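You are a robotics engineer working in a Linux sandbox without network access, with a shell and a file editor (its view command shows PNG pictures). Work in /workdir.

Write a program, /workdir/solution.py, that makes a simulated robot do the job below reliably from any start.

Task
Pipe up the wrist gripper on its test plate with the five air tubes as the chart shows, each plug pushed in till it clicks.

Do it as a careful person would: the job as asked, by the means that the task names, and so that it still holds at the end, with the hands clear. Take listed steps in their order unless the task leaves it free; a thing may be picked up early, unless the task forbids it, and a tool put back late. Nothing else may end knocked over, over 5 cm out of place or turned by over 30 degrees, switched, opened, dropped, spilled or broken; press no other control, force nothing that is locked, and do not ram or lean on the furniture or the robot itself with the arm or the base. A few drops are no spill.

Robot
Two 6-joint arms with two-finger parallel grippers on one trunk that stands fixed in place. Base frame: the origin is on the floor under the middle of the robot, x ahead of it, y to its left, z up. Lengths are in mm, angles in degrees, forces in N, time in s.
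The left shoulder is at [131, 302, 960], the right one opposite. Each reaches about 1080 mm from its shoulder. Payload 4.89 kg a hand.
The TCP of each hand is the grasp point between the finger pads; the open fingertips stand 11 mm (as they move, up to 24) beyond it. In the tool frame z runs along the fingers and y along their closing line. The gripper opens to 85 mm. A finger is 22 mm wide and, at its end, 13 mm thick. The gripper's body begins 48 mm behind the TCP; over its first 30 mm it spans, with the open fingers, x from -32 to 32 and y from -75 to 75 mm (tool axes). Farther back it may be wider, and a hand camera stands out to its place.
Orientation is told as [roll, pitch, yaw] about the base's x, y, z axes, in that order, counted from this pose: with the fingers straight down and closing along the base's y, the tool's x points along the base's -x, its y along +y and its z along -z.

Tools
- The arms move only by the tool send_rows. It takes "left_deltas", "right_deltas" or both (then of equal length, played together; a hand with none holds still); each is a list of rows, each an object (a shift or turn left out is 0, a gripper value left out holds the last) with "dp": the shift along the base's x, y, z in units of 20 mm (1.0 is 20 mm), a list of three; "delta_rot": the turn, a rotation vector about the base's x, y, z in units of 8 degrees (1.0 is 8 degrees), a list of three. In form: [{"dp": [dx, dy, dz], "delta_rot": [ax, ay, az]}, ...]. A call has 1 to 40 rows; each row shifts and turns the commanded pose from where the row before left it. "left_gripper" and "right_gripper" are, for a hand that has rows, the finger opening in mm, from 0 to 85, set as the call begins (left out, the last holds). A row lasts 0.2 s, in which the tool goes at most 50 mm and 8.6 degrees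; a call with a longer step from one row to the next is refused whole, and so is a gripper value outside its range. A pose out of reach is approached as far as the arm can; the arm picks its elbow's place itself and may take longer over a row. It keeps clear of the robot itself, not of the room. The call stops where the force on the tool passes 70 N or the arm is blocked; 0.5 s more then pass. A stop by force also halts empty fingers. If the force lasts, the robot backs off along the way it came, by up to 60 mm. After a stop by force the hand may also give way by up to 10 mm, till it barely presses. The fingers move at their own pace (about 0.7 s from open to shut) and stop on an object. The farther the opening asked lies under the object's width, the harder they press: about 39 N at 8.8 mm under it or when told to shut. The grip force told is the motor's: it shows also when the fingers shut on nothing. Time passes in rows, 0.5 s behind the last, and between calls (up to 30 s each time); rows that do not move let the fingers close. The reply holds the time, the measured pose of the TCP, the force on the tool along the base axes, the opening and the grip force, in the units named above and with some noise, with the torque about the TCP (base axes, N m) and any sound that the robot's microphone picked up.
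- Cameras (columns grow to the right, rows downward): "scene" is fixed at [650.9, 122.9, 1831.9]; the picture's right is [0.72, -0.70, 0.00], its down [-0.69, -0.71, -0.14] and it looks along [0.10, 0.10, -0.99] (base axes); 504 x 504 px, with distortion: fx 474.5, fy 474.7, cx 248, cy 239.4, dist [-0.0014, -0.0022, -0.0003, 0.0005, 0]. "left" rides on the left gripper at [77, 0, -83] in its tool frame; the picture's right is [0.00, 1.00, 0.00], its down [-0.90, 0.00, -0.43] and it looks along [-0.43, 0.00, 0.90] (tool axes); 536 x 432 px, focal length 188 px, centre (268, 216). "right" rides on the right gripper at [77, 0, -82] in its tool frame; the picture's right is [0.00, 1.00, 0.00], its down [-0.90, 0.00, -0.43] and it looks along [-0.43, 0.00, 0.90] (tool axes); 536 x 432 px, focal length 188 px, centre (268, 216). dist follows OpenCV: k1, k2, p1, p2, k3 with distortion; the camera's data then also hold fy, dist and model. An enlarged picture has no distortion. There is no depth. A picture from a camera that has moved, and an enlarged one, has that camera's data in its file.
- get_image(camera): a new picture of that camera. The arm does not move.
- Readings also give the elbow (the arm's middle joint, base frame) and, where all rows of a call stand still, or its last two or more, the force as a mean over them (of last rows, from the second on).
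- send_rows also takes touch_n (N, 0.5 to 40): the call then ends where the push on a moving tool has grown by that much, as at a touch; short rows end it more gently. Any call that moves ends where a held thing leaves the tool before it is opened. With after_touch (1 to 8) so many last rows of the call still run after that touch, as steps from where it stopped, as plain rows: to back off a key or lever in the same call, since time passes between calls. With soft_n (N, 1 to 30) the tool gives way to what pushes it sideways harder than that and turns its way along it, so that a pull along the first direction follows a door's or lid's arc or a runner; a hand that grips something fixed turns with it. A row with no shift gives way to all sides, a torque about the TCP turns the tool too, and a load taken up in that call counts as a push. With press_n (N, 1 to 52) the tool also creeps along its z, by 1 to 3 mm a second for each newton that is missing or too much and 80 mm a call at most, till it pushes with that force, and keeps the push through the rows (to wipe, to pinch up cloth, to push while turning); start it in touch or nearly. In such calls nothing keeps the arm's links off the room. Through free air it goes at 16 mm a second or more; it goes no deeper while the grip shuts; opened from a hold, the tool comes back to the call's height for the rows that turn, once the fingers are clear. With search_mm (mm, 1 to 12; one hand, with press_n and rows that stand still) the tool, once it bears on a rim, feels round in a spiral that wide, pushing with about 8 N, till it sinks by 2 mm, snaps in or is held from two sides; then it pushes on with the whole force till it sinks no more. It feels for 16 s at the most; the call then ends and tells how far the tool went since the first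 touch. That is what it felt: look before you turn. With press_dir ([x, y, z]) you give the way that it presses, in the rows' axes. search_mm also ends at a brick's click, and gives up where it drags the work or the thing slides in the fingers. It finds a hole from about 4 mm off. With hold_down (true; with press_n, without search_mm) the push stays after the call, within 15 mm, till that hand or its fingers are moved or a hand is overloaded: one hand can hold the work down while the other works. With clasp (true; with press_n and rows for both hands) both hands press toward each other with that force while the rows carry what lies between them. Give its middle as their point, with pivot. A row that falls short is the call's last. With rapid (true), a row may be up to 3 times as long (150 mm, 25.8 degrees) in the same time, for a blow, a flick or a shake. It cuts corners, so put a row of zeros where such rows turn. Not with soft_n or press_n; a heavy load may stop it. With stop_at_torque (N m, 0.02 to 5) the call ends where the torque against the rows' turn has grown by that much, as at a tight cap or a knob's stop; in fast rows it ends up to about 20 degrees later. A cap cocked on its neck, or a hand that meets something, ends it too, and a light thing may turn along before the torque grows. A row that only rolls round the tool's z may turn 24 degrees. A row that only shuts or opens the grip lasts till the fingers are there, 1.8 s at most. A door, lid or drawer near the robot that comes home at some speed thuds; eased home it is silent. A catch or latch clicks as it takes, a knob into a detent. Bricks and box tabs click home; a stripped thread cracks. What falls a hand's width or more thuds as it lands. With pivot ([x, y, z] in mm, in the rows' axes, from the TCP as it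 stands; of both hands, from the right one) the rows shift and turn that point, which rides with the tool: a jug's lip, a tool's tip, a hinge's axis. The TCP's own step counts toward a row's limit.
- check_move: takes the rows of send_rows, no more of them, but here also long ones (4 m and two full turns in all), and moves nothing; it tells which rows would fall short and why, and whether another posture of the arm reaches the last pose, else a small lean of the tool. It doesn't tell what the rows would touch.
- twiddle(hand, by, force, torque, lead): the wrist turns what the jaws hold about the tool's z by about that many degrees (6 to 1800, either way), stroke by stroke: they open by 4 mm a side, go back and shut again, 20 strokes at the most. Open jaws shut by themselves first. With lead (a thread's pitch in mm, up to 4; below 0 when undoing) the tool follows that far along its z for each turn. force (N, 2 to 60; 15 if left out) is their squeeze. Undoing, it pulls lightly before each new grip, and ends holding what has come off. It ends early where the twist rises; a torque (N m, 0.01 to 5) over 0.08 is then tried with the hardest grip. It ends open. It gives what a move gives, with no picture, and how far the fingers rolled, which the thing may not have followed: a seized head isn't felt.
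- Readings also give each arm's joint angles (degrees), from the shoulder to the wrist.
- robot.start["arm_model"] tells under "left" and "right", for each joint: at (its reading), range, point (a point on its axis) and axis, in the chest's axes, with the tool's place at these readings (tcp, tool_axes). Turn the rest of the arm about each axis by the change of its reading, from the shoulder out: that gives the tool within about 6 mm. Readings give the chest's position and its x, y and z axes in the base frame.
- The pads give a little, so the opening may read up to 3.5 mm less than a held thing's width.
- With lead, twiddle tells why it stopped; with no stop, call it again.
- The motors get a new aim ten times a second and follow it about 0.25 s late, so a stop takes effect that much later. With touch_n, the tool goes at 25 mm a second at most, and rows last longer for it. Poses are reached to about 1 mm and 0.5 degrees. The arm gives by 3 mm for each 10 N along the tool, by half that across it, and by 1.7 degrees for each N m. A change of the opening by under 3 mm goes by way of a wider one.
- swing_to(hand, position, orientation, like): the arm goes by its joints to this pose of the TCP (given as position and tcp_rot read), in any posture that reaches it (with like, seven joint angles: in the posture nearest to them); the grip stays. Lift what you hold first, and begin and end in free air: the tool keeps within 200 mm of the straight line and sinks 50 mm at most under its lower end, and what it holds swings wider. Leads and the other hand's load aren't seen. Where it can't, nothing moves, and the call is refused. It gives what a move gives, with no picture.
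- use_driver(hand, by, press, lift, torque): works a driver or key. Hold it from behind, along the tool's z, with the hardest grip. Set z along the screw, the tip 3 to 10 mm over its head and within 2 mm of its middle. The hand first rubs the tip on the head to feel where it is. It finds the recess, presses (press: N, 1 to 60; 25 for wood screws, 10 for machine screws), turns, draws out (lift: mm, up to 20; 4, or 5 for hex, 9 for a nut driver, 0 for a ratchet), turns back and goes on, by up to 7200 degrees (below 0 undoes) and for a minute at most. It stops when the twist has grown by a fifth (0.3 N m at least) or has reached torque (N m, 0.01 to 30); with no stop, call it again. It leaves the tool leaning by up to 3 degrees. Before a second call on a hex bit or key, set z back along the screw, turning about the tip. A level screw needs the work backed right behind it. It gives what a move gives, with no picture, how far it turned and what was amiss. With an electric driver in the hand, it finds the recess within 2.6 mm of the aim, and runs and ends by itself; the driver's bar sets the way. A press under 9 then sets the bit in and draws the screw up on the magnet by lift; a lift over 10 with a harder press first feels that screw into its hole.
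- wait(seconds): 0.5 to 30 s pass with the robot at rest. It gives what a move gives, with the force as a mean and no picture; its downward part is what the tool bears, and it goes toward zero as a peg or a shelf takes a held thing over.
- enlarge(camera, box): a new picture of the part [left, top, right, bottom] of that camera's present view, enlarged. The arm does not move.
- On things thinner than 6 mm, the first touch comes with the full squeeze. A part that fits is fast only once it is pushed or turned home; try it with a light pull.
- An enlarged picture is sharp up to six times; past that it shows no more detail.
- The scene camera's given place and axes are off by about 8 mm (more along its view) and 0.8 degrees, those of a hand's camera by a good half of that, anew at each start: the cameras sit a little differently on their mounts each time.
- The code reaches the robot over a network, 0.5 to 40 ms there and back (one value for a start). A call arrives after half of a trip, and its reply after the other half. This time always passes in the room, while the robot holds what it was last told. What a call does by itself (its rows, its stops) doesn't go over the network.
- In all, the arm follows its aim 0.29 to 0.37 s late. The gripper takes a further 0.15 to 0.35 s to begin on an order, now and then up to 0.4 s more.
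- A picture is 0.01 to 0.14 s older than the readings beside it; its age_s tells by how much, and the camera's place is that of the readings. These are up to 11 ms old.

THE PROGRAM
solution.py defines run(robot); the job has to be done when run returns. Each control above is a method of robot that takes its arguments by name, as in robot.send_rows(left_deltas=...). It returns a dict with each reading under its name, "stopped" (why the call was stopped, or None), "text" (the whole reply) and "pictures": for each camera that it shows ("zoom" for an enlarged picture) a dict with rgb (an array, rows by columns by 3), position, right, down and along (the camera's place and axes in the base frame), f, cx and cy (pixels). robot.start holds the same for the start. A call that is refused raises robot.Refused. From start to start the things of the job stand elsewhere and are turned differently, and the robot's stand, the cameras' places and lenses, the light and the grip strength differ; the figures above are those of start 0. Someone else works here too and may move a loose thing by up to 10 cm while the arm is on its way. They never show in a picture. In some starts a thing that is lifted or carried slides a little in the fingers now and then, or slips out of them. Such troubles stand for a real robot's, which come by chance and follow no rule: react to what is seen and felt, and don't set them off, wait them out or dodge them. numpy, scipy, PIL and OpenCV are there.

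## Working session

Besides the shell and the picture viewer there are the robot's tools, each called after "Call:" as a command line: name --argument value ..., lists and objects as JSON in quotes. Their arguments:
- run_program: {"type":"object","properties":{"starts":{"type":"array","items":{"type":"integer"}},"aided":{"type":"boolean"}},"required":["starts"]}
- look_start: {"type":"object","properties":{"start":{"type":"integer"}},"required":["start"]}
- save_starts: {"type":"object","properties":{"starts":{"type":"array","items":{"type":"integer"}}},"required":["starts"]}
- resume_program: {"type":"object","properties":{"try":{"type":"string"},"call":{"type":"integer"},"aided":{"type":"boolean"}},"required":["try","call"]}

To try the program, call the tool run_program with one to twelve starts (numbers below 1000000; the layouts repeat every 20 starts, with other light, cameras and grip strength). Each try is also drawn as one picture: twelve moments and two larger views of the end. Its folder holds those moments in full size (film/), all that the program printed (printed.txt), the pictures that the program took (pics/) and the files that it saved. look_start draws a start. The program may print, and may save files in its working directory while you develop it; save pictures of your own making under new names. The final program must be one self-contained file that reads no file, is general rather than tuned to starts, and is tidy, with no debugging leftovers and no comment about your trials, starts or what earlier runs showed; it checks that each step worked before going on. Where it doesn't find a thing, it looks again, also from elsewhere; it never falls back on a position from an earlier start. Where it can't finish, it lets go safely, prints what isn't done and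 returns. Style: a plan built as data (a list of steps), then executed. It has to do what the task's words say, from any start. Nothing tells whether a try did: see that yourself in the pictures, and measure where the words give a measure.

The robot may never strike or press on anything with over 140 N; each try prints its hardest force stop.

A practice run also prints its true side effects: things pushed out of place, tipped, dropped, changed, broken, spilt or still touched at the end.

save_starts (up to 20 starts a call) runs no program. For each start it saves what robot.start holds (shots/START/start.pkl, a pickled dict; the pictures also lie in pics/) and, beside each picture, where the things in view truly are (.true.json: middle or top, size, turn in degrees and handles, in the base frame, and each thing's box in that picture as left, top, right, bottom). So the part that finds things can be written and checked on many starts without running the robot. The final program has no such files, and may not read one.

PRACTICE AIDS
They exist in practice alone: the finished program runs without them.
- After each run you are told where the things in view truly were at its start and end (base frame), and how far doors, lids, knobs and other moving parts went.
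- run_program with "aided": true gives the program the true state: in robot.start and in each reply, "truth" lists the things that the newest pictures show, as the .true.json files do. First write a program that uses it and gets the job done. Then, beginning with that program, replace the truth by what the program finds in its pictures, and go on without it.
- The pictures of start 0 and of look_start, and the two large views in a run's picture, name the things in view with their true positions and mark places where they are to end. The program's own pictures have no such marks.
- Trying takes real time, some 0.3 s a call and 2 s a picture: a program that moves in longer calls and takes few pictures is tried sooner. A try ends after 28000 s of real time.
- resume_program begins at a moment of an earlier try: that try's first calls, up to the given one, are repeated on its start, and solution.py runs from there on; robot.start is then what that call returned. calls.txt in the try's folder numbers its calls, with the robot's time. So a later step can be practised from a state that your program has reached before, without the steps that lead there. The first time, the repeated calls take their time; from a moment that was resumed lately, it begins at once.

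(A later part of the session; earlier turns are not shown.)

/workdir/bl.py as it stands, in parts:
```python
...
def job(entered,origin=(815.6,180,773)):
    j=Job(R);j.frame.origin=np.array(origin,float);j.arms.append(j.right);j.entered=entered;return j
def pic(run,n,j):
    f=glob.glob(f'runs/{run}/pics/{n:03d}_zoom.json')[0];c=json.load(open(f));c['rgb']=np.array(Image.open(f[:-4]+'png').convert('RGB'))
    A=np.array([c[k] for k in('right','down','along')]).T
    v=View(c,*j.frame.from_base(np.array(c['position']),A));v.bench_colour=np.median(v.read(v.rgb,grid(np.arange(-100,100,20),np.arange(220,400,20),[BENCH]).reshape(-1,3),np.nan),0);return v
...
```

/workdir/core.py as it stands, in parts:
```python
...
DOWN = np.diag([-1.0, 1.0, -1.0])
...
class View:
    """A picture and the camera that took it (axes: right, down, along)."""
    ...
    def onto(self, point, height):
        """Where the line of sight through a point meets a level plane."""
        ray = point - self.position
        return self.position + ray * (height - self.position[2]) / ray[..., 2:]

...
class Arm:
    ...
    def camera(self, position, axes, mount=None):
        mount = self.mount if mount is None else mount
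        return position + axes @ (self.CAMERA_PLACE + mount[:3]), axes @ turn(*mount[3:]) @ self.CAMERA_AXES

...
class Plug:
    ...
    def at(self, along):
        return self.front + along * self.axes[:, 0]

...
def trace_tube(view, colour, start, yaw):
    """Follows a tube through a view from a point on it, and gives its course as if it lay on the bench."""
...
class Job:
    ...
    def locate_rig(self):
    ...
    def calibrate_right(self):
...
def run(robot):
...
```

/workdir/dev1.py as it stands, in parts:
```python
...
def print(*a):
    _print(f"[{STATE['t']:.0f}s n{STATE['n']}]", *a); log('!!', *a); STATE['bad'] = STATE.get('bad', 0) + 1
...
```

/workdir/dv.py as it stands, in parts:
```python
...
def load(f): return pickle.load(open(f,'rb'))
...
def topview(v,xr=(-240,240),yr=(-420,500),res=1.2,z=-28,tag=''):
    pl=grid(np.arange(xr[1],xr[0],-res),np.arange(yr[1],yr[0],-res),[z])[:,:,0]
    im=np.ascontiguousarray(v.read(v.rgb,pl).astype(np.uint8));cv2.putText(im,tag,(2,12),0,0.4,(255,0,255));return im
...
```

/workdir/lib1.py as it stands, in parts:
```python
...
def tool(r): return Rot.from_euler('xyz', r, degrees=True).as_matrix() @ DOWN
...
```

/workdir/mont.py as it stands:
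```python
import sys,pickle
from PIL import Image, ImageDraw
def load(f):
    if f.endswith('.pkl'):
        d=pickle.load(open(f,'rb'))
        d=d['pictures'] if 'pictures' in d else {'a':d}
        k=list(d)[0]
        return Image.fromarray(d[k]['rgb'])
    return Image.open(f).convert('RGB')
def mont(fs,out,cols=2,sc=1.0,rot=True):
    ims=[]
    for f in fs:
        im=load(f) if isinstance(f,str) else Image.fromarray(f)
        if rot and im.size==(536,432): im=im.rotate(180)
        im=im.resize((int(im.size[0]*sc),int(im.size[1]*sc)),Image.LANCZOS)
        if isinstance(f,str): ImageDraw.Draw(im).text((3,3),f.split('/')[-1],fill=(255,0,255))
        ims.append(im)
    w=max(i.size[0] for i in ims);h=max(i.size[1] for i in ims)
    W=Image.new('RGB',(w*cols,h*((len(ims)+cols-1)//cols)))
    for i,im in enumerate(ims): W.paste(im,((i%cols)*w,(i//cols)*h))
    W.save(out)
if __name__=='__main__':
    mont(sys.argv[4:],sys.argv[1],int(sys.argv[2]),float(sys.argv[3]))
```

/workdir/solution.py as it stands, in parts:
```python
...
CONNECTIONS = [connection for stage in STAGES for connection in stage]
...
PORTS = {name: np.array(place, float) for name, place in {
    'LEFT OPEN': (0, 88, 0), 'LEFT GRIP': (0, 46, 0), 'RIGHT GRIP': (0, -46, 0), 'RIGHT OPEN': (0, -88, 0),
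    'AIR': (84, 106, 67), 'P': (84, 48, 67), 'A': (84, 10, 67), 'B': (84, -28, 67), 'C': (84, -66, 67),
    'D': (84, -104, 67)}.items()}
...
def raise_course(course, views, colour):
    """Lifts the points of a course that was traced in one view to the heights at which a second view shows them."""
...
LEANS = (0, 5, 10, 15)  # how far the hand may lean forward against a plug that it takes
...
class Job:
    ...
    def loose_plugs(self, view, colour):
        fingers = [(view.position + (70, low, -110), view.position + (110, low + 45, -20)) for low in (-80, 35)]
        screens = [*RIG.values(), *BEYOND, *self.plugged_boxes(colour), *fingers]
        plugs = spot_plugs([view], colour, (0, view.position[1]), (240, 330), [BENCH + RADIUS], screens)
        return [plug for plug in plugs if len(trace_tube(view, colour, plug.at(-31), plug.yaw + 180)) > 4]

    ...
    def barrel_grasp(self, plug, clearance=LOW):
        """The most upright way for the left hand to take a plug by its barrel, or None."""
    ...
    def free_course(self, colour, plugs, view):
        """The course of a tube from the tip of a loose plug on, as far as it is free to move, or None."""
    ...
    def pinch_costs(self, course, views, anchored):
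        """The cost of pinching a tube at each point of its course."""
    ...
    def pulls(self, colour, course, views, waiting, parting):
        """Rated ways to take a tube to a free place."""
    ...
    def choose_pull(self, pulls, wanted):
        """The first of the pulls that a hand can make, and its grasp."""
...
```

View /workdir/v/a.png

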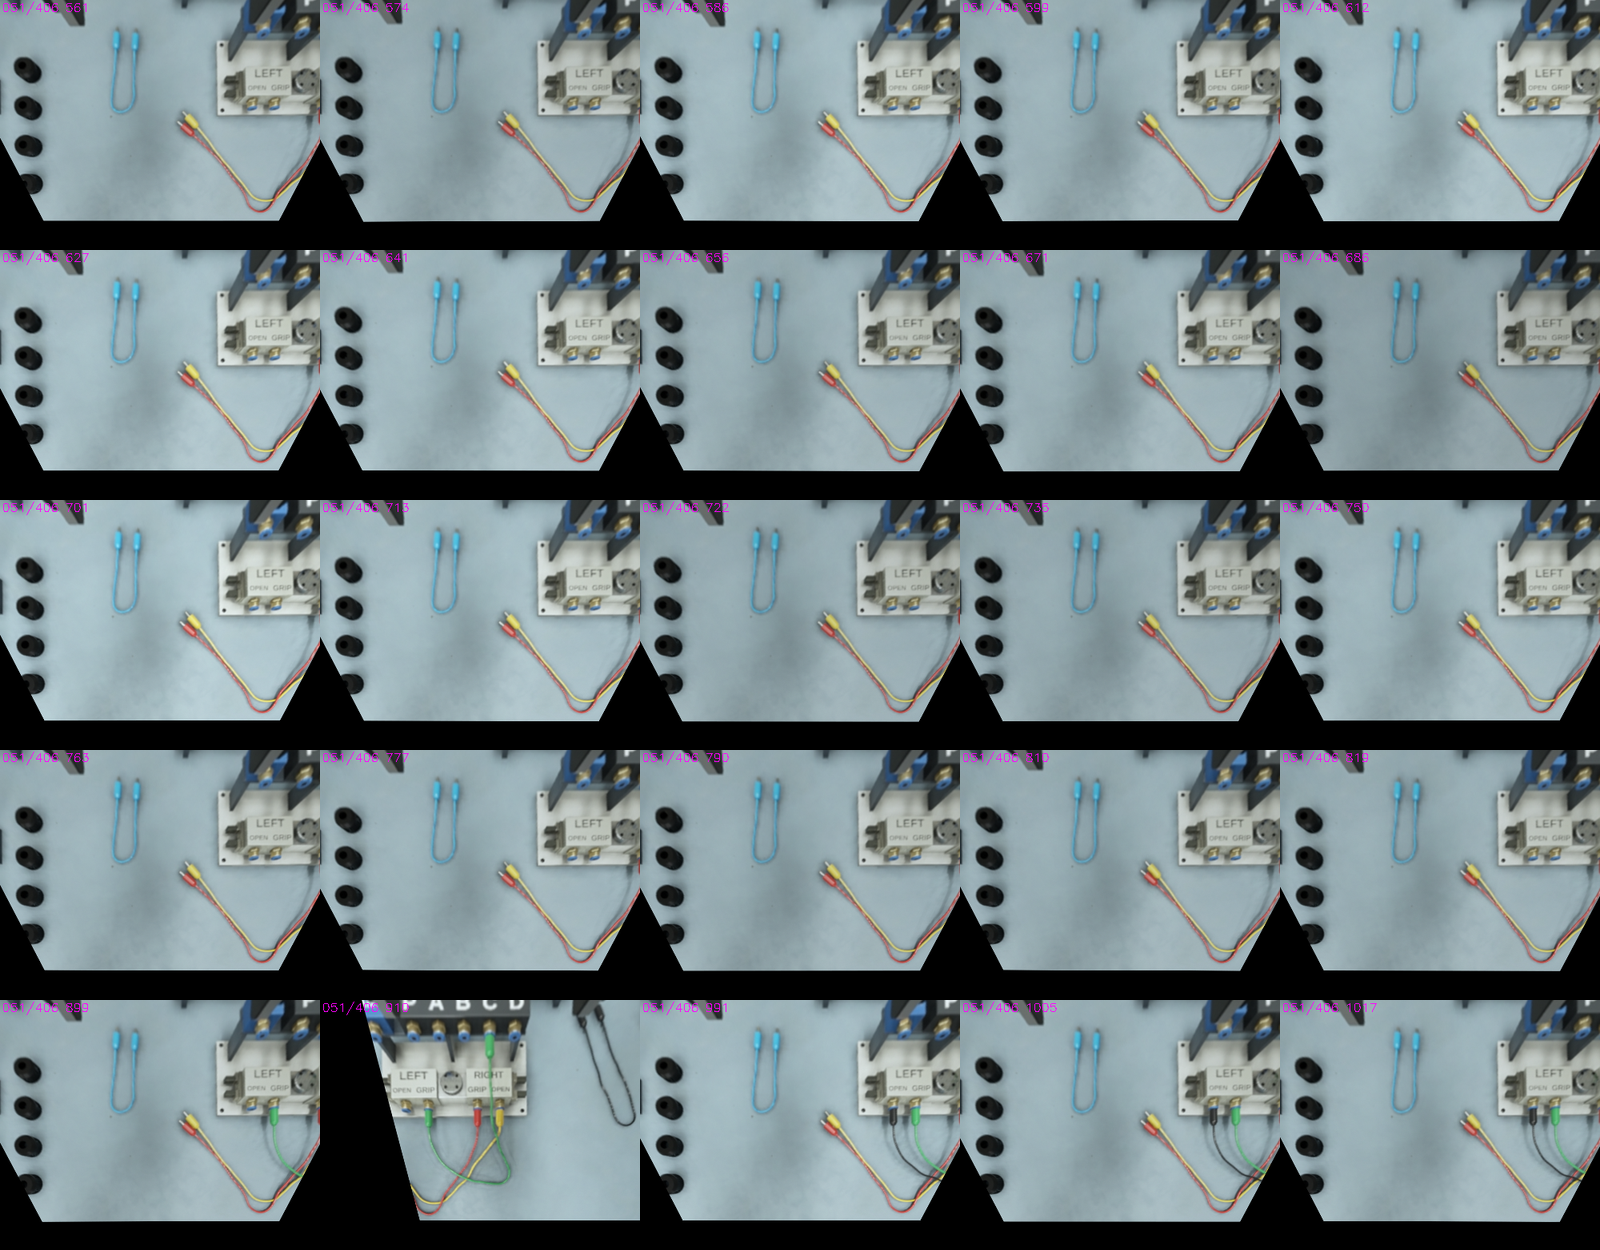

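```bash
cd /workdir && cat > bl2.py <<'EOF'
from bl import *
ent={p:c for c,p in CONNECTIONS[:-1]}
j=job(ent,(815.9,179.7,773));j.mouth=PORTS['P'];j.leans=LEANS
for n in (555,559,573,586):
    v=pic('051_start411',n,j);v2=pic('051_start411',n+2,j)
    pl=j.loose_plugs(v,'blue');c=j.free_course('blue',pl[:1],v)
    c=raise_course(c,[v,v2],'blue');print(n,v.position.round(),v2.position.round(),c[-7:].round().tolist())
    print(j.pinch_costs(c,[v,v2],True)[-8:])
    P=sorted(j.pulls('blue',c,[v,v2],False,False),key=lambda p:p.cost);print(len(P),sum(bool(j.barrel_grasp(p.plug)) for p in P))
    p,g=j.choose_pull(P,'blue');print(p)
EOF
python3 bl2.py; grep -h -A1 "^blue P" runs/0[34]*/log.txt | grep over | sed 's/.*true//' | tr '\n' ' '; sed -n 560,745p solution.py
```

```text
555 [-129.  265.  321.] [-126.  143.  328.] [[23.0, 167.0, -31.0], [15.0, 167.0, -31.0], [7.0, 168.0, -31.0], [-1.0, 169.0, -31.0], [-9.0, 168.0, -31.0], [-17.0, 166.0, -31.0], [-24.0, 162.0, -31.0]]
[ inf  inf  inf  inf  1.9  inf 12.5  inf]
230 23
Pull(cost=np.float64(42.34316814312183), colour='blue', point=array([ -1.1, 168.8, -31. ]), goal=array([-59.9, 171.8, -31. ]), yaw=np.float64(0.0), twist=np.float64(17.56550740717384), plug=Plug(front=array([ 92.8, 203.6, -26. ]), yaw=np.float64(16.446202205116723), pitch=0.0, score=0.0), lift=array([ 0.,  0., 15.]), lead=array([-0.,  0., -0.]))
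559 [-129.  266.  321.] [-135. -183.  318.] [[21.0, 165.0, -31.0], [13.0, 165.0, -31.0], [5.0, 165.0, -31.0], [-3.0, 164.0, -31.0], [-11.0, 164.0, -31.0], [-19.0, 162.0, -31.0], [-26.0, 158.0, -31.0]]
[inf inf inf inf inf inf nan inf]
0 0
None
573 [-128.  267.  324.] [-133. -186.  327.] [[19.0, 165.0, -31.0], [11.0, 165.0, -31.0], [3.0, 165.0, -31.0], [-5.0, 164.0, -31.0], [-13.0, 163.0, -31.0], [-21.0, 161.0, -31.0], [-28.0, 157.0, -31.0]]
[inf inf inf inf inf inf inf inf]
0 0
None
586 [-132.  269.  323.] [-135. -182.  326.] [[21.0, 165.0, -31.0], [13.0, 165.0, -31.0], [5.0, 165.0, -31.0], [-3.0, 165.0, -31.0], [-11.0, 164.0, -31.0], [-19.0, 162.0, -31.0], [-26.0, 158.0, -31.0]]
[inf inf inf inf inf inf nan inf]
0 0
None
 (2,239,-26,y85)  (-33,207,-25,y125)  (16,220,-26,y55)  (17,217,-26,y60)  (-1,222,-25,y69)  (103,159,-26,y15)  (-11,232,-26,y74)  (-6,227,-26,y71)  (-14,230,-26,y75)  (-1,229,-26,y67)  (13,229,-26,y62)  (3,240,-26,y79)  (21,218,-26,y58)  (5,234,-27,y75)  (-0,223,-26,y68)  (-12,187,-26,y-123)  (-17,199,-26,y-115)  (33,198,-26,y-138)  (-16,226,-26,y76)  (-4,233,-26,y71)  (100,168,-26,y20)  (5,227,-25,y66)  (48,42,24,y-53)  (12,227,-26,y62)  (33,213,-25,y50)  (54,49,25,y-56)  (-11,171,-26,y-122)  (-10,225,-26,y73)  (-16,230,-25,y76)  (36,223,-26,y73)  (14,208,-26,y61)  (48,39,24,y-51)  (-10,226,-26,y73)  (8,209,-26,y64)  (11,230,-26,y64)  (-4,231,-26,y70)  (47,41,24,y-53)  (-13,228,-26,y74)  (-5,221,-25,y70)  (-2,226,-26,y69)  (65,55,24,y-48)  (20,161,-24,y84)  (103,156,-26,y13)  (104,155,-26,y13)  (39,227,-26,y72)  (-14,235,-26,y67)  (-6,238,-26,y65)  (-28,243,-26,y74)  (-2,246,-26,y84)  (-10,232,-26,y66)  (53,39,24,y-54)  (-12,241,-26,y68)  (-4,253,-26,y77)  (-8,255,-26,y82)  (-9,194,-26,y-94)  (58,99,23,y163)  (18,265,-26,y100)  (-15,239,-26,y72)  (-11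,238,-26,y72)  (2,256,-26,y76)  (-15,236,-26,y71)  (-22,243,-26,y73)  (-17,248,-26,y71)  (-15,241,-26,y72)  (-18,240,-26,y69)  (-10,246,-26,y68)  (-13,237,-26,y67)  (-17,236,-26,y72)  (-21,252,-26,y73)  (18,145,-18,y94)  (-25,241,-26,y73)  (-12,242,-26,y68)  (-0,250,-26,y74)  (-2,245,-26,y64)  (-8,248,-26,y68)  (-15,235,-26,y56)  (2,259,-26,y65)  (-15,240,-26,y55)  (17,238,-26,y58)  (6,246,-26,y64)  (-10,241,-26,y62)  (1,246,-26,y66)  (-6,259,-26,y71)  (-2,250,-26,y66)  (-13,240,-26,y72)  (-6,250,-26,y71)  (-5,254,-26,y69)  (4,253,-26,y64)  (43,177,-26,y37)  (-14,244,-26,y73)  (6,256,-26,y64)  (-39,232,-26,y82)  (-11,265,-26,y71)  (-9,236,-26,y61)  (-25,261,-26,y77)  (-3,245,-26,y69)  (-12,236,-26,y60)  (-14,265,-26,y73) 

def find_edges(view, colour, plug, reach, held):
    """Where a barrel's colour or a stem's steel ends, within reach mm of its expected outline."""
    points, normals = outline(view, plug, STEM if colour == 'steel' else BARREL)
    if held:  # the pads darken the barrel's flanks, and the barrel hides the stem's root
        seen = points[:, 0] > 9 if colour == 'steel' else np.abs(points[:, 1]) < 6.3
        points, normals = points[seen], normals[seen]
    scale = view.f / ((plug.front - view.position) @ view.axes[:, 2])
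    offsets = np.arange(-reach - 1, reach + 1.01, 0.0625)
    uv = view.project(plug.front + points @ plug.axes.T)
    lines = uv[:, None] + scale * offsets[:, None] * normals[:, None]
    like, tones = sample(view.likeness(colour), lines), sample(np.sqrt(cv2.GaussianBlur(view.rgb, (0, 0), 0.8)), lines)
    inner, outer = like[:, 4:-28], like[:, 28:-4]
    drop = inner * (1 - 0.6 * outer) if colour == 'steel' else np.maximum(inner - outer, 0)
    if colour == 'black':  # its shadow looks black too, but is lighter
        drop = np.maximum(drop, inner * ramp(tones[:, 28:-4, 2] / (tones[:, 4:-28, 2] + 0.1), 1.08, 1.25))
    strength = drop * np.linalg.norm(tones[:, 18:-14] - tones[:, 14:-18], axis=-1)
    peak = (strength * np.exp(-0.5 * (offsets[16:-16] / reach) ** 2)).argmax(1)
    good = drop[np.arange(len(peak)), peak] > 0.33
    return view, points[good], normals[good] / scale, (uv + scale * offsets[16 + peak, None] * normals)[good], len(good)


def fit_plug(plug, views, colour, expected=None, reaches=(6, 4, 3, 2, 1.5, 1)):
    """Refines a plug's pose on its outline, and gives the share of the outline that matches.

    A lying plug takes two views. For one that the fingers hold, one view and the expected pose are enough.
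    """
    held = expected is not None
    anchor, leeway = (expected, (12, 3, 3, 3, 25)) if held else (plug, (40, 40, 40, 90, 60))
    for reach in reaches:
        edges = [find_edges(view, part, plug, reach, held) for view in views for part in (colour, 'steel')[:1 + held]]

        def misses(change):
            moved = plug.moved(change)
            return [((view.project(moved.front + points @ moved.axes.T) - pixels) * normals).sum(1)
                    for view, points, normals, pixels, _ in edges]

        def errors(change):
            return np.concatenate(misses(change) + [(plug.vector + change - anchor.vector) / leeway / 4])

        change = least_squares(errors, np.zeros(5), loss='cauchy', f_scale=0.25 * reach).x
        matches = [(np.abs(miss) < 0.6 * reach).sum() / edge[-1] for miss, edge in zip(misses(change), edges)]
        plug = plug.moved(change)
    return plug, np.mean(matches) if held else min(matches)


def fit_held(expected, view, colour):
    """Like fit_plug, for a plug between the fingers that may have slid or turned there."""
    reaches = (3, 2, 1, 0.5)
    fits = [fit_plug(expected, [view], colour, expected, reaches[skip:]) for skip in (0, 2)]
    if max(match for _, match in fits) < 0.87:
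        for along, pitch in grid([-5, 0, 5], [-24, -12, 0, 12, 24]).reshape(-1, 2):
            guess = Plug(expected.at(HOLD + along), 0.0, expected.pitch + pitch)
            guess.front = guess.at(-HOLD)
            fits.append(fit_plug(guess, [view], colour, expected, reaches))
    return max(fits, key=lambda fit: fit[1] - 0.002 * abs(fit[0].pitch - expected.pitch) - 0.01 * abs(fit[0].yaw))


def snagged_side(view, plug, colour):
    """On which side of a held plug's stem another tube shows, where the barrel would pinch it: 1, -1 or 0 for none."""
    for side in (-1, 1):
        strip = grid(np.arange(1, 24), side * np.linspace(3.5, 9, 8), [-5]).reshape(-1, 3)
        if any(view.read(view.likeness(other), plug.front + strip @ plug.axes.T).mean() > 0.035
               for other in ('red', 'yellow', 'green') if other != colour):
            return side
    return 0


def trace_tube(view, colour, start, yaw):
    """Follows a tube through a view from a point on it, and gives its course as if it lay on the bench."""
    point, like = view.onto(start, BENCH + TUBE_RADIUS), view.likeness(colour)
    like = like - cv2.morphologyEx(like, cv2.MORPH_OPEN, np.ones((17, 17)))  # broad patches are no tubes
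    bends, stretch = np.arange(-45, 46, 5.0), np.arange(2, 12.1, 2)[:, None]
    course, faint = [point], 0
    while len(course) < TUBE_LENGTHS[colour] / PACE + 10 and faint < 3:
        first = point + heading(yaw + bends)[:, None, None] * stretch
        second = first[:, :, -1:] + heading(yaw + bends[:, None] + bends)[:, :, None] * stretch
        score = sum(view.read(like, leg).mean(-1) for leg in (first, second)) / 2
        best = (score - 0.002 * np.abs(bends[:, None]) - 0.002 * np.abs(bends)).max(1).argmax()
        faint = faint + 1 if score[best].max() < 0.3 else 0
        yaw += bends[best]
        point = point + PACE * heading(yaw)
        course.append(point)
    return np.array(course[:len(course) - faint])


def raise_course(course, views, colour):
    """Lifts the points of a course that was traced in one view to the heights at which a second view shows them."""
    heights = np.arange(BENCH + TUBE_RADIUS, 100, 2.0)
    points = views[0].onto(course[:, None], heights[:, None])
    misfit = 0.003 * (heights - heights[0]) - views[1].read(views[1].likeness(colour), points)
    bending = 0.015 * (heights[:, None] - heights) ** 2
    totals = [misfit[0]]
    for row in misfit[1:]:
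        totals.append(row + (totals[-1] + bending).min(1))
    levels = [totals[-1].argmin()]
    for total in totals[-2::-1]:
        levels.append((total + bending[levels[-1]]).argmin())
    return points[np.arange(len(course)), levels[::-1]]


def fit_tube(view, colour, point, yaw):
    """A point on the tube and its heading there, next to where it is expected, or None if it isn't there."""
    lines = grid(np.arange(-12, 12.1, 0.5), np.arange(-24, 25, 4)).reshape(-1, 2)
    middles, ahead = point + lines[:, :1] * heading(yaw + 90), heading(yaw + lines[:, 1])
    strips = middles[:, None] + ahead[:, None] * np.arange(-12, 13, 2)[:, None]
    aside = heading(yaw + lines[:, 1] + 90)[:, None]
    score = sum(weight * view.read(view.likeness(colour), strips + offset * aside).mean(1)
                for offset, weight in ((-6, -0.3), (-1.3, 0.4), (0, 0.2), (1.3, 0.4), (6, -0.3)))
    best = (score - 0.01 * np.abs(lines[:, 0])).argmax()
    return (middles[best], yaw + lines[best, 1]) if score[best] > 0.35 else None


def interruptions(view, colour, course):
    """The points along a course at which the tube's colour doesn't show."""
    line = np.linspace(course[:-1], course[1:], 8, endpoint=False, axis=1).reshape(-1, 3)
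    across = heading(bearing(np.gradient(line, axis=0)) + 90)[:, None] * np.arange(-3, 3.1, 0.75)[:, None]
    return line[view.read(view.likeness(colour), line[:, None] + across, 1.0).max(1) < 0.52]


def clutter(views, middle, yaw, along, across, merge):
    """The share that tubes and plugs cover of two level strips, one on each side of a line."""
    half = grid(np.arange(*along, 2), np.arange(*across, 1.5), [0]).reshape(-1, 3)
    points = np.r_[middle[:2], max(middle[2] - 3, BENCH + 3)] + np.r_[half, half * (1, -1, 1)] @ turn(0, 0, yaw).T
    colours = other_colours('black') if within(middle, [ON_RIG]) else COLOURS  # the rig has black parts of its own
    return merge([np.max([view.read(view.likeness(colour), points, 0.3) for colour in colours], 0)
                  for view in views], 0).mean()


def room_map(view, colours):
    """Gives a function that tells how far points on the bench lie from the nearest tube of these colours."""
    corner, pitch = np.array([-214, -480]), 2
    plane = grid(np.arange(corner[0], 230, pitch), np.arange(corner[1], 560, pitch), [BENCH + 3])[:, :, 0]
    taken = np.zeros(plane.shape[:2], bool)
    for colour in colours:
        taken |= view.read(view.likeness(colour), plane) > 0.5
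    taken[taken] = ~view.hidden(plane[taken], RIG.values(), 5)
    distances = pitch * np.minimum(cv2.distanceTransform(np.uint8(~taken), cv2.DIST_L2, 3), 500)
    return lambda points: sample(distances, ((points[..., :2] - corner) / pitch)[..., ::-1])


def drawn(nodes, frictions, pinches, shifts, twists, steps=7):
    """Where the nodes of a tube (x + jy) come to lie after each of a batch of pulls.

    The tube is a springy rod that slides on the bench; the frictions are given against its bending stiffness.
    """
    count, links = len(pinches), len(nodes) - 1
    lengths, rest = np.abs(np.diff(nodes)), np.unwrap(np.angle(np.diff(nodes)))
    spans = np.tri(links + 1, links, -1)
    spans = (spans - spans[pinches][:, None]) * lengths
    # The unknowns are the turn of each link and the shift of the pinched node.
    bends = np.diff(np.eye(links, links + 2), axis=0)
    stiffness = bends.T * np.where(np.abs(np.diff(rest)) > 0.45, 0.3, 1) @ bends / lengths.mean()  # a kink is softer
    lifted = np.abs(np.arange(links + 1) - pinches[:, None]) < 7
    driven = np.eye(links + 2)[pinches] + np.r_[np.zeros(links), 1, 1]
    drive = np.c_[np.tile(np.radians(twists)[:, None], links), shifts.real, shifts.imag] / steps
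    state, slides = np.zeros((count, links + 2)), np.ones((count, links + 1))
    for grip in [1000] * steps + [0, 0]:
        rates = np.concatenate([1j * spans * np.exp(1j * (rest + state[:, None, :links])),
                                np.tile([1, 1j], (count, links + 1, 1))], -1)
        rates, slides = np.concatenate([rates.real, rates.imag], 1), slides + 5
        rubbing = frictions * ~(lifted & (grip > 0))
        for _ in range(3):
            drag = rates.transpose(0, 2, 1) * np.tile(rubbing / (slides + 0.1), 2)[:, None] @ rates
            change = np.linalg.solve(stiffness + drag + grip * driven[:, None] * np.eye(links + 2),
                                     (grip * driven * drive - state @ stiffness)[..., None])
            slides = np.hypot(*np.split((rates @ change)[..., 0], 2, axis=1))
        state += change[..., 0] / np.maximum(np.abs(change[:, :links]).max(1) / 0.4, 1)
    places = (spans * np.exp(1j * (rest + state[:, None, :links]))).sum(-1)
    return places + (nodes[pinches] + state[:, links:] @ (1, 1j))[:, None]


def after_pulls(course, anchors, indices, shifts, twists):
    """Every second point of a course after each of a batch of pulls; anchors holds its other end, if that is fixed."""
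    points = course[::2]
    frictions = np.full(len(points), TUBE_FRICTION)
    frictions[:3] = PLUG_FRICTION
    for anchor in anchors:  # it leaves the port straight and curves round to the end of the course
        share = np.linspace(0, 1, 11)[1:, None]
        bow = (1 - share) ** 2 * points[-1] + 2 * share * (1 - share) * (anchor - 110 * X) + share ** 2 * anchor
        points, frictions = np.r_[points, bow], np.r_[frictions, np.zeros(8), 1, 1]
    frictions[-3:] = np.maximum(frictions[-3:], PLUG_FRICTION)
    nodes = drawn(points @ (1, 1j, 0), frictions, indices // 2, shifts @ (1, 1j, 0), twists)[:, :len(course[::2])]
    return np.stack([nodes.real, nodes.imag, np.full(nodes.shape, BENCH + RADIUS)], -1)
/workdir/core.py:128: RuntimeWarning: overflow encountered in divide
  return np.clip((value - low) / (high - low), 0, 1)
```

```bash
cd /workdir && cat devr.py; sed -n 400,560p solution.py; cat runs/051_start411/pics/555_zoom.json; ls runs/051_start411/pics | head -20; cat dv.py
```

```text
# ---------------- resume helper
def resumed(robot, run_dir, start, entered):
    st = pickle.load(open(f'/workdir/shots/{start}/start.pkl', 'rb'))
    now = dict(robot.start); 
    for k in ('arm_model', 'pictures', 'chest position'): now[k] = st[k]
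    spy = Spy(robot); spy.start = now
    job = Job(spy)
    job.frame.origin, job.frame.axes, job.left.mount, job.right.mount, job.left.bench_colour, job.right.bench_colour = pickle.load(open(f'/workdir/runs/{run_dir}/calib.pkl', 'rb'))
    job.arms = [job.left, job.right]; job.entered = dict(entered); job.clicked = set(entered)
    return job
    radius = np.hypot(offsets[None], offsets[:, None])
    template = cv2.GaussianBlur((radius > 4.2).astype(np.float32), (0, 0), 0.5 / pitch)
    plane = centre + grid([0], *[np.arange(-half - 7, half + 7.01, pitch) for half in reach])[0]
    blueness = view.read(view.rgb[..., 2] - view.rgb[..., 0], plane)
    disc = np.float32(radius < 6.8)
    template = (template - template[disc > 0].mean()) * disc
    mean, square = (cv2.matchTemplate(image, disc, cv2.TM_CCORR) / disc.sum() for image in (blueness, blueness ** 2))
    spread = np.sqrt((np.maximum(square - mean ** 2, 0) + 4) * disc.sum())
    edge = len(offsets) // 2
    scores = cv2.matchTemplate(blueness, template, cv2.TM_CCORR) / spread / np.linalg.norm(template)
    return np.float32(scores), plane[edge:-edge, edge:-edge]


def find_ring(view, port, reach):
    """The pixel of a port's mouth, or None if it doesn't show."""
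    scores, plane = ring_scores(view, port, (reach, reach), 0.25)
    if scores.max() < 0.8:
        return None
    weights = np.maximum(scores - scores.max() + 0.04, 0)
    return view.project(np.tensordot(weights, plane, 2) / weights.sum())


def match_ports(view):
    """The shift and turn of the rig's frame that best lays all ports on rings in a view."""
    ports = np.array(list(PORTS.values()))
    marks = np.ones(view.rgb.shape[:2], np.uint8)
    for depth in (-30, 10, 60, 110):
        scores, plane = ring_scores(view, np.array([depth, 0, 0.8 * depth]), (220, 110), 0.5)
        for u, v in view.project(plane[(scores > 0.82) & (scores == cv2.dilate(scores, np.ones((15, 15))))]):
            cv2.circle(marks, (round(u), round(v)), 0, 0)
    nearness = np.exp(-(cv2.distanceTransform(marks, cv2.DIST_L2, 5).clip(0, 50) / 7) ** 2)
    shifts = grid(*[np.arange(-half, half + 1, 4) for half in (56, 100, 56)]).reshape(-1, 1, 3)
    best = (0,)
    for yaw in np.arange(-8, 8.1, 2):
        count = view.read(nearness, shifts + ports @ turn(0, 0, yaw).T).sum(1)
        if count.max() > best[0]:
            best = count.max(), shifts[count.argmax(), 0], yaw
    if best[0] < 5.5:
        raise Trouble('the ports are not in sight')
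    return best[1:]


def adjust(arm, sightings, rig_too):
    """Fits the camera's mount, and with rig_too the rig's frame, to the rings that were sighted."""
    def errors(x):
        shift, axes = x[6:9] * rig_too, turn(0, 0, x[9] * rig_too)
        misses = [x[:3] / 20, x[3:6] / 2, x[6:] / 100]
        for view, ports, pixels in sightings:
            view.position, view.axes = arm.camera(*arm.frame.from_base(*view.hand), x[:6])
            misses.append((view.project(ports @ axes.T + shift) - pixels).ravel())
        return np.concatenate(misses)

    fit = least_squares(errors, np.r_[arm.mount, np.zeros(4)], loss='soft_l1', f_scale=0.3)
    arm.mount = fit.x[:6]
    arm.frame.shift(fit.x[6:9] * rig_too, fit.x[9] * rig_too)
    return np.median(np.abs(fit.fun[10:]))


def survey(arm, poses, rig_too):
    """Looks at the ports from several sides to calibrate a hand's camera, and with rig_too to locate the rig."""
    ports, sightings = np.array(list(PORTS.values())), []
    for yaw, tilt, spin, distance in poses:
        axes = attitude(yaw, tilt)
        sight = axes @ turn(0, -15, 0) @ Z
        axes = turn(*sight * spin) @ axes
        target = ports[ports[:, 2] == 0].mean(0) if distance < 200 else ports.mean(0)
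        position = target - distance * sight - axes @ arm.CAMERA_PLACE
        if not arm.reaches(position, axes):
            continue
        arm.move(position, axes, rest=2, grip=85)
        view = arm.look(target, 2)
        if rig_too and not sightings:
            arm.frame.shift(*match_ports(view))
            view.position, view.axes = arm.camera(*arm.pose)
        rings = [(port, find_ring(view, port, 16 if len(sightings) < 3 else 6)) for port in ports]
        rings = [ring for ring in rings if ring[1] is not None]
        if len(rings) >= 2:
            sightings.append((view, *map(np.array, zip(*rings))))
            error = adjust(arm, sightings, rig_too)
    if len(sightings) < 3 or error > 0.5:
        raise Trouble(f'the {arm.name} camera did not get the ports into sight')
    bench = grid(np.arange(-120, -10, 3), np.arange(-250, 250, 3), [BENCH]).reshape(-1, 3)
    pixels = [(view.rgb, view.project(bench), view) for view, _, _ in sightings]
    arm.bench_colour = np.median(np.concatenate([sample(rgb, uv)[view.shows(uv)] for rgb, uv, view in pixels]), 0)


@dataclass
class Plug:
    """A plug's pose: the middle of its barrel's front face, and the heading and rise of its stem."""
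    front: np.ndarray
    yaw: float
    pitch: float = 0.0
    score: float = 0.0  # how clearly it shows: about 1 for a plug in full view

    @property
    def axes(self):
        return turn(0, 0, self.yaw) @ turn(0, -self.pitch, 0)

    @property
    def vector(self):
        return np.r_[self.front, self.yaw, self.pitch]

    def at(self, along):
        return self.front + along * self.axes[:, 0]

    def moved(self, change):
        return Plug(self.front + change[:3], self.yaw + change[3], self.pitch + change[4])


def plug_filter(yaw, pitch):
    """Weights that respond to a barrel with a tube behind it and nothing of its colour beside or ahead of it."""
    along, across, _ = (grid(*[np.arange(-42, 42.1, pitch)] * 2, [0])[:, :, 0] @ turn(0, 0, yaw)).T
    along, across = along.T, np.abs(across.T)
    zones = [(1.0, (np.abs(along) < 11) & (across > 2.5) & (across < 6.5)),
             (-0.5, (np.abs(along) < 16) & (across > 11) & (across < 15)),
             (-0.4, (along > 19) & (along < 30) & (across < 5)),
             (-0.2, (along < -22) & (along > -32) & (across > 5) & (across < 9)),
             (0.25, (along < -20) & (along > -38) & (across < 2.5))]
    return np.float32(sum(weight * zone / zone.sum() for weight, zone in zones))


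def spot_plugs(views, colour, middle, half, heights, screens):
    """Rough poses of the plugs that all views show around middle, likeliest first. Screens are boxes to ignore."""
    pitch, yaws = 1.5, np.arange(-180, 180, 15)
    filters = np.stack([plug_filter(yaw, pitch) for yaw in yaws], -1)
    found = []
    for height in heights:
        plane = grid(*[np.arange(c - h, c + h, pitch) for c, h in zip(middle, half)], [height])[:, :, 0]
        overhead = np.min([view.read(view.likeness(colour), plane) for view in views], 0).astype(np.float32)
        for view in views:
            overhead[overhead > 0] *= ~view.hidden(plane[overhead > 0], screens, 1.5)
        solid = cv2.dilate(cv2.blur(cv2.erode(overhead, np.ones((4, 4))), (5, 5)), np.ones((5, 5)))
        places = (solid > 0.2) & (cv2.blur(overhead, (25, 25)) < 0.8)  # thicker than a tube, yet no broad patch
        windows = sliding_window_view(np.pad(overhead, len(filters) // 2), filters.shape[:2])
        scores = np.zeros((*overhead.shape, len(yaws)), np.float32)
        scores[places] = np.tensordot(windows[places], filters)
        best = scores.max(-1) - 0.3 * ramp(solid, 0.5, 0.2)
        for i, j in np.argwhere((best > 0.65) & (best == cv2.dilate(best, np.ones((9, 9))))):
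            yaw = float(yaws[scores[i, j].argmax()])
            found.append(Plug(plane[i, j] + 13.5 * heading(yaw), yaw, score=best[i, j]))
    plugs = []
    for plug in sorted(found, key=lambda plug: -plug.score):
        if all(np.linalg.norm((plug.at(-13) - other.at(-13))[:2]) > 11 for other in plugs):
            plugs.append(plug)
    return plugs


def outline(view, plug, circles, count=70):
    """Points (in the plug's axes) along the outline of a part of a plug, and the picture's outward normals there."""
    angles = np.linspace(0, 2 * np.pi, 48, endpoint=False)
    points = np.concatenate([np.c_[0 * angles + along, radius * np.cos(angles), radius * np.sin(angles)]
                             for along, radius in circles])
    uv = view.project(plug.front + points @ plug.axes.T)
    hull = cv2.convexHull(np.float32(uv), returnPoints=False).ravel()
    hull = np.r_[hull, hull[0]]
    sides = np.diff(uv[hull], axis=0)
    lengths = np.r_[0, np.cumsum(np.linalg.norm(sides, axis=1))]
    stations = (np.arange(count) + 0.5) / count * lengths[-1]
    normals = unit(sides[np.searchsorted(lengths, stations) - 1] @ [[0, -1], [1, 0]])
    return np.array([np.interp(stations, lengths, points[hull, k]) for k in range(3)]).T, normals

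{"position": [686.5, 444.7, 1093.6], "right": [0.0177, 0.9998, 0.0101], "down": [0.8365, -0.0204, 0.5477], "along": [0.5478, -0.0012, -0.8367], "f": 281.4, "cx": 273.2, "cy": 295.5, "age_s": 0.089}000_left.json
000_left.png
000_right.json
000_right.png
000_scene.json
000_scene.png
004_zoom.json
004_zoom.png
006_zoom.json
006_zoom.png
009_zoom.json
009_zoom.png
011_zoom.json
011_zoom.png
013_zoom.json
013_zoom.png
016_zoom.json
016_zoom.png
018_zoom.json
018_zoom.png
from core import *
import pickle,glob,sys
from mont import mont
np.set_printoptions(precision=1,suppress=True,linewidth=200)
def V(d): return View(d,d['position'],d['axes'],d['bench'])
def P(d): return None if d is None else Plug(np.array(d['front']),d['yaw'],d['pitch'])
def load(f): return pickle.load(open(f,'rb'))
def fmt(p): return 'None' if p is None else f'({p.front[0]:.1f},{p.front[1]:.1f},{p.front[2]:.1f}) y{p.yaw:.0f} p{p.pitch:.1f}'
def topview(v,xr=(-240,240),yr=(-420,500),res=1.2,z=-28,tag=''):
    pl=grid(np.arange(xr[1],xr[0],-res),np.arange(yr[1],yr[0],-res),[z])[:,:,0]
    im=np.ascontiguousarray(v.read(v.rgb,pl).astype(np.uint8));cv2.putText(im,tag,(2,12),0,0.4,(255,0,255));return im
def draw(v,plugs,circles=(BARREL,STEM),sc=1):
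    im=cv2.resize(v.rgb.astype(np.uint8),None,fx=sc,fy=sc,interpolation=cv2.INTER_CUBIC)
    for p,col in zip(plugs,[(255,0,255),(255,255,255),(0,255,0),(255,128,0)]*9):
        if p is None: continue
        for c in circles:
            for u,w in v.project(p.front+outline(v,p,c,50)[0]@p.axes.T): cv2.circle(im,(int(round((u+.5)*sc-.5)),int(round((w+.5)*sc-.5))),0,col)
    return im
if __name__=='__main__':
    ims=[]
    for f in sys.argv[2:]:
        f=glob.glob(f'runs/{sys.argv[1]}*/{int(f):03d}_*.pkl')[0];d=load(f);tag=f.split('/')[-1]+' '+d['colour']
        if 'over' in f:
            v=V(d['view']);y=v.position[1];ims.append(topview(v,yr=(y-320,y+320),tag=tag))
        else:
            for v in d.get('views') or [d['view']]:
                im=np.ascontiguousarray(draw(V(v),[P(d.get('est'))])[::-1,::-1]);cv2.putText(im,tag,(2,12),0,0.4,(255,0,255));ims.append(im)
    mont(ims,'v/a.png',3,1,rot=False)
```

Call:
save_starts --starts '[406,411]'

```text
shots/406: start.pkl, pics/000_scene.true.json, pics/000_right.true.json, pics/000_left.true.json
shots/411: start.pkl, pics/000_scene.true.json, pics/000_right.true.json, pics/000_left.true.json
```

```bash
cd /workdir && cat > rp.py <<'EOF'
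import os;os.environ['OMP_NUM_THREADS']='1';os.environ['OPENBLAS_NUM_THREADS']='1'
from dv import *
import json
from PIL import Image
class Replay:
    """Offline job built from the saved pictures of a clean run."""
    def __init__(s,run):
        s.run=run;start=run.split('start')[1]
        class R: pass
        R.start=pickle.load(open(f'shots/{start}/start.pkl','rb'));s.j=j=Job(R)
        s.tool={}
        for arm in (j.left,j.right):
            p,a=arm.measured;c=R.start['pictures'][arm.name];A=np.array([c[k] for k in('right','down','along')]).T
            s.tool[arm.name]=(a.T@(np.array(c['position'])-p),a.T@A)
        s.ns=sorted(int(f.split('/')[-1].split('_')[0]) for f in glob.glob(f'runs/{run}/pics/*_zoom.json'))
        if os.path.exists(f'runs/{run}/calib.pkl'):
            j.frame.origin,j.frame.axes,j.left.mount,j.right.mount,j.left.bench_colour,j.right.bench_colour=load(f'runs/{run}/calib.pkl');j.arms.append(j.right)
        else:
            it=iter(s.ns)
            for arm in (j.left,j.right):
                arm.move=lambda *a,**k:True;arm.look=lambda *a,arm=arm:s.view(next(it),arm)
            j.locate_rig();j.calibrate_right()
            pickle.dump((j.frame.origin,j.frame.axes,j.left.mount,j.right.mount,j.left.bench_colour,j.right.bench_colour),open(f'runs/{run}/calib.pkl','wb'))
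            print(j.frame.origin,j.left.mount,j.right.mount,j.left.bench_colour,len(j.arms))
    def view(s,n,arm=None):
        arm=arm or s.j.left
        f=f'runs/{s.run}/pics/{n:03d}_zoom.json';c=json.load(open(f));c['rgb']=np.array(Image.open(f[:-4]+'png').convert('RGB'))
        A=np.array([c[k] for k in('right','down','along')]).T;t,T=s.tool[arm.name]
        a=Rotation.from_matrix(A@T.T).as_matrix();p=np.array(c['position'])-a@t
        arm.reply=dict(arm.reply,**{arm.name+'_position':p,arm.name+'_tcp_rot':Rotation.from_matrix(a@DOWN).as_euler('xyz',degrees=True)})
        v=View(c,*arm.camera(*arm.pose),arm.bench_colour);v.hand=arm.measured;return v
if __name__=='__main__':
    for r in sys.argv[1:]: Replay(r)
EOF
sleep 20; python3 rp.py 051_start406 051_start411
```

```text
[816.5 230.1 772.3] [-0.5  4.6 -6.4  0.3 -0.1  0.7] [ 2.2 -2.6 -1.   0.  -0.5 -0. ] [145.3 166.6 172.4] 2
[816.2 179.  772.3] [-0.9  0.5 -6.1  0.2 -0.2 -0.1] [-0.7 -0.2 -6.7  0.1 -0.4  0.2] [164.4 185.9 195.5] 2
```

```bash
cd /workdir && cat > bl3.py <<'EOF'
from rp import *
ims=[]
def show(r,n,colour,ent,port):
    j=r.j;j.entered=ent;j.mouth=PORTS[port]
    v=r.view(n);v2=r.view(r.ns[r.ns.index(n)+1])
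    pl=j.loose_plugs(v,colour)[:1];c=j.free_course(colour,pl,v)
    full=trace_tube(v,colour,pl[0].at(-31),pl[0].yaw+180)
    fr=raise_course(full,[v,v2],colour)
    c=raise_course(c,[v,v2],colour);print(n,fmt(pl[0]),v.position.round(),v2.position.round(),len(c),len(full))
    print(fr.round().astype(int).tolist())
    print(j.pinch_costs(c,[v,v2],True))
    print(j.pinch_costs(np.r_[c[:5],fr],[v,v2],True))
    for w in (v,v2):
        y=100;im=topview(w,yr=(y-240,y+240),xr=(-230,170),res=1.0)
        for p in fr:
            q=w.onto(p,-28);cv2.circle(im,(int(y+240-q[1]),int(170-q[0])),1,(255,0,255))
        ims.append(im)
r=Replay('051_start411')
for n in (555,):show(r,n,'blue',{p:c for c,p in CONNECTIONS[:-1]},'P')
r=Replay('051_start406')
for n in (220,):
    for c in ('yellow','red'):show(r,n,c,{p:c for c,p in CONNECTIONS[:2]},'B')
mont(ims,'v/a.png',3,1,rot=False)
EOF
python3 bl3.py
```

```text
555 (128.5,174.3,-26.0) y15 p0.0 [-130.  267.  327.] [-127.  145.  335.] 21 45
[[94, 168, -19], [86, 167, -19], [79, 166, -19], [71, 165, -19], [63, 164, -19], [56, 164, -19], [49, 164, -21], [42, 164, -23], [35, 165, -25], [29, 166, -27], [21, 167, -27], [14, 167, -29], [7, 167, -31], [-1, 167, -31], [-10, 167, -29], [-19, 165, -25], [-25, 160, -21], [-29, 154, -19], [-30, 147, -17], [-30, 141, -13], [-28, 135, -9], [-24, 131, -5], [-21, 129, 1], [-17, 127, 7], [-13, 126, 13], [-10, 125, 19], [-5, 124, 23], [-1, 123, 27], [3, 122, 31], [7, 120, 35], [11, 119, 39], [14, 117, 43], [18, 115, 45], [21, 113, 49], [24, 112, 53], [28, 110, 55], [33, 109, 57], [37, 107, 59], [41, 107, 61], [45, 106, 63], [50, 106, 65], [55, 104, 65], [61, 102, 65], [67, 101, 65], [73, 100, 65]]
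[inf inf inf inf inf inf inf inf inf inf inf inf inf inf inf inf inf inf inf 4.5 inf]
[  inf   inf   inf   inf   inf   inf   inf   inf   inf   inf   inf   inf   inf   inf   inf   inf   inf   inf   inf  34.9   inf 216.5   inf  78.3   inf 155.3   inf 295.8   inf 432.8   inf   inf   inf
 159.8   inf 201.5   inf  20.9   inf   0.    inf   0.    inf   inf   inf   inf   inf   inf   inf   inf]
220 (2.7,207.5,-26.0) y30 p0.0 [-135.  265.  328.] [-135.  142.  339.] 32 43
[[-24, 192, -27], [-30, 187, -27], [-36, 182, -27], [-42, 177, -27], [-49, 173, -27], [-55, 168, -27], [-62, 163, -27], [-68, 159, -27], [-74, 154, -27], [-80, 149, -27], [-87, 144, -27], [-93, 139, -27], [-99, 134, -27], [-105, 129, -27], [-111, 124, -27], [-117, 119, -27], [-123, 114, -27], [-129, 109, -27], [-135, 104, -27], [-142, 98, -27], [-148, 93, -29], [-154, 88, -29], [-160, 83, -29], [-166, 77, -29], [-170, 70, -29], [-173, 63, -29], [-174, 55, -29], [-173, 47, -29], [-173, 39, -29], [-171, 30, -31], [-166, 25, -29], [-161, 20, -27], [-155, 15, -27], [-149, 9, -27], [-144, 4, -25], [-139, -2, -25], [-134, -8, -25], [-129, -14, -25], [-124, -18, -23], [-119, -24, -23], [-113, -27, -21], [-106, -31, -21], [-100, -36, -21]]
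[  inf   inf   inf   inf   inf   inf   inf 454.9   inf 333.9   inf 282.4   inf  91.    inf  12.3   inf  12.2   inf 127.3   inf 233.7   inf 278.4   inf 303.9   inf 314.2   inf 278.3   inf   inf]
[  inf   inf   inf   inf   inf   inf   inf 429.2   inf 315.3   inf 210.4   inf  18.2   inf   9.9   inf  12.2   inf 127.3   inf 233.7   inf 278.4   inf 303.9   inf 314.2   inf 278.3   inf 365.5   inf
 414.6   inf 335.2   inf 377.1   inf 397.2   inf 442.8   inf 490.2   inf 500.8   inf   inf]
220 (-13.0,220.8,-26.0) y45 p0.0 [-135.  265.  328.] [-135.  142.  339.] 32 60
[[-35, 199, -27], [-40, 193, -27], [-45, 187, -27], [-50, 181, -29], [-56, 175, -29], [-62, 170, -29], [-68, 165, -29], [-74, 159, -29], [-80, 154, -29], [-86, 149, -29], [-92, 145, -27], [-98, 140, -27], [-104, 135, -27], [-111, 129, -29], [-117, 125, -29], [-123, 120, -29], [-130, 115, -29], [-136, 109, -29], [-142, 104, -31], [-149, 99, -31], [-156, 96, -31], [-163, 93, -31], [-171, 90, -31], [-178, 87, -31], [-185, 83, -31], [-190, 76, -31], [-193, 69, -31], [-194, 61, -31], [-192, 53, -31], [-187, 47, -31], [-182, 42, -29], [-176, 37, -29], [-169, 34, -27], [-162, 32, -25], [-155, 29, -23], [-149, 24, -23], [-144, 18, -23], [-138, 12, -23], [-133, 8, -21], [-127, 4, -19], [-122, 0, -17], [-118, -4, -15], [-112, -10, -15], [-107, -15, -15], [-101, -21, -15], [-96, -24, -13], [-89, -28, -13], [-83, -30, -11], [-77, -35, -11], [-71, -37, -9], [-65, -40, -7], [-59, -41, -5], [-53, -45, -5], [-46, -45, -3], [-39, -47, -3], [-32, -46, -1], [-25, -47, -1], [-18, -48, -1], [-11, -50, -1], [-5, -51, 1]]
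[  inf   inf   inf   inf   inf   inf   inf 393.1   inf 323.1   inf 280.8   inf 174.    inf 217.8   inf 201.    inf 276.    inf 276.    inf 268.    inf 299.8   inf 306.3   inf 262.6   inf   inf]
[  inf   inf   inf   inf   inf   inf   inf 393.1   inf 323.1   inf 280.8   inf 174.    inf 217.8   inf 201.    inf 276.    inf 276.    inf 268.    inf 299.8   inf 306.3   inf 262.6   inf  45.9   inf
 305.4   inf 320.    inf 404.8   inf 411.3   inf 427.2   inf 447.5   inf 413.1   inf 416.4   inf 395.1   inf 370.6   inf 350.3   inf 329.5   inf 304.2   inf   inf   inf   inf   inf   inf   inf]
```

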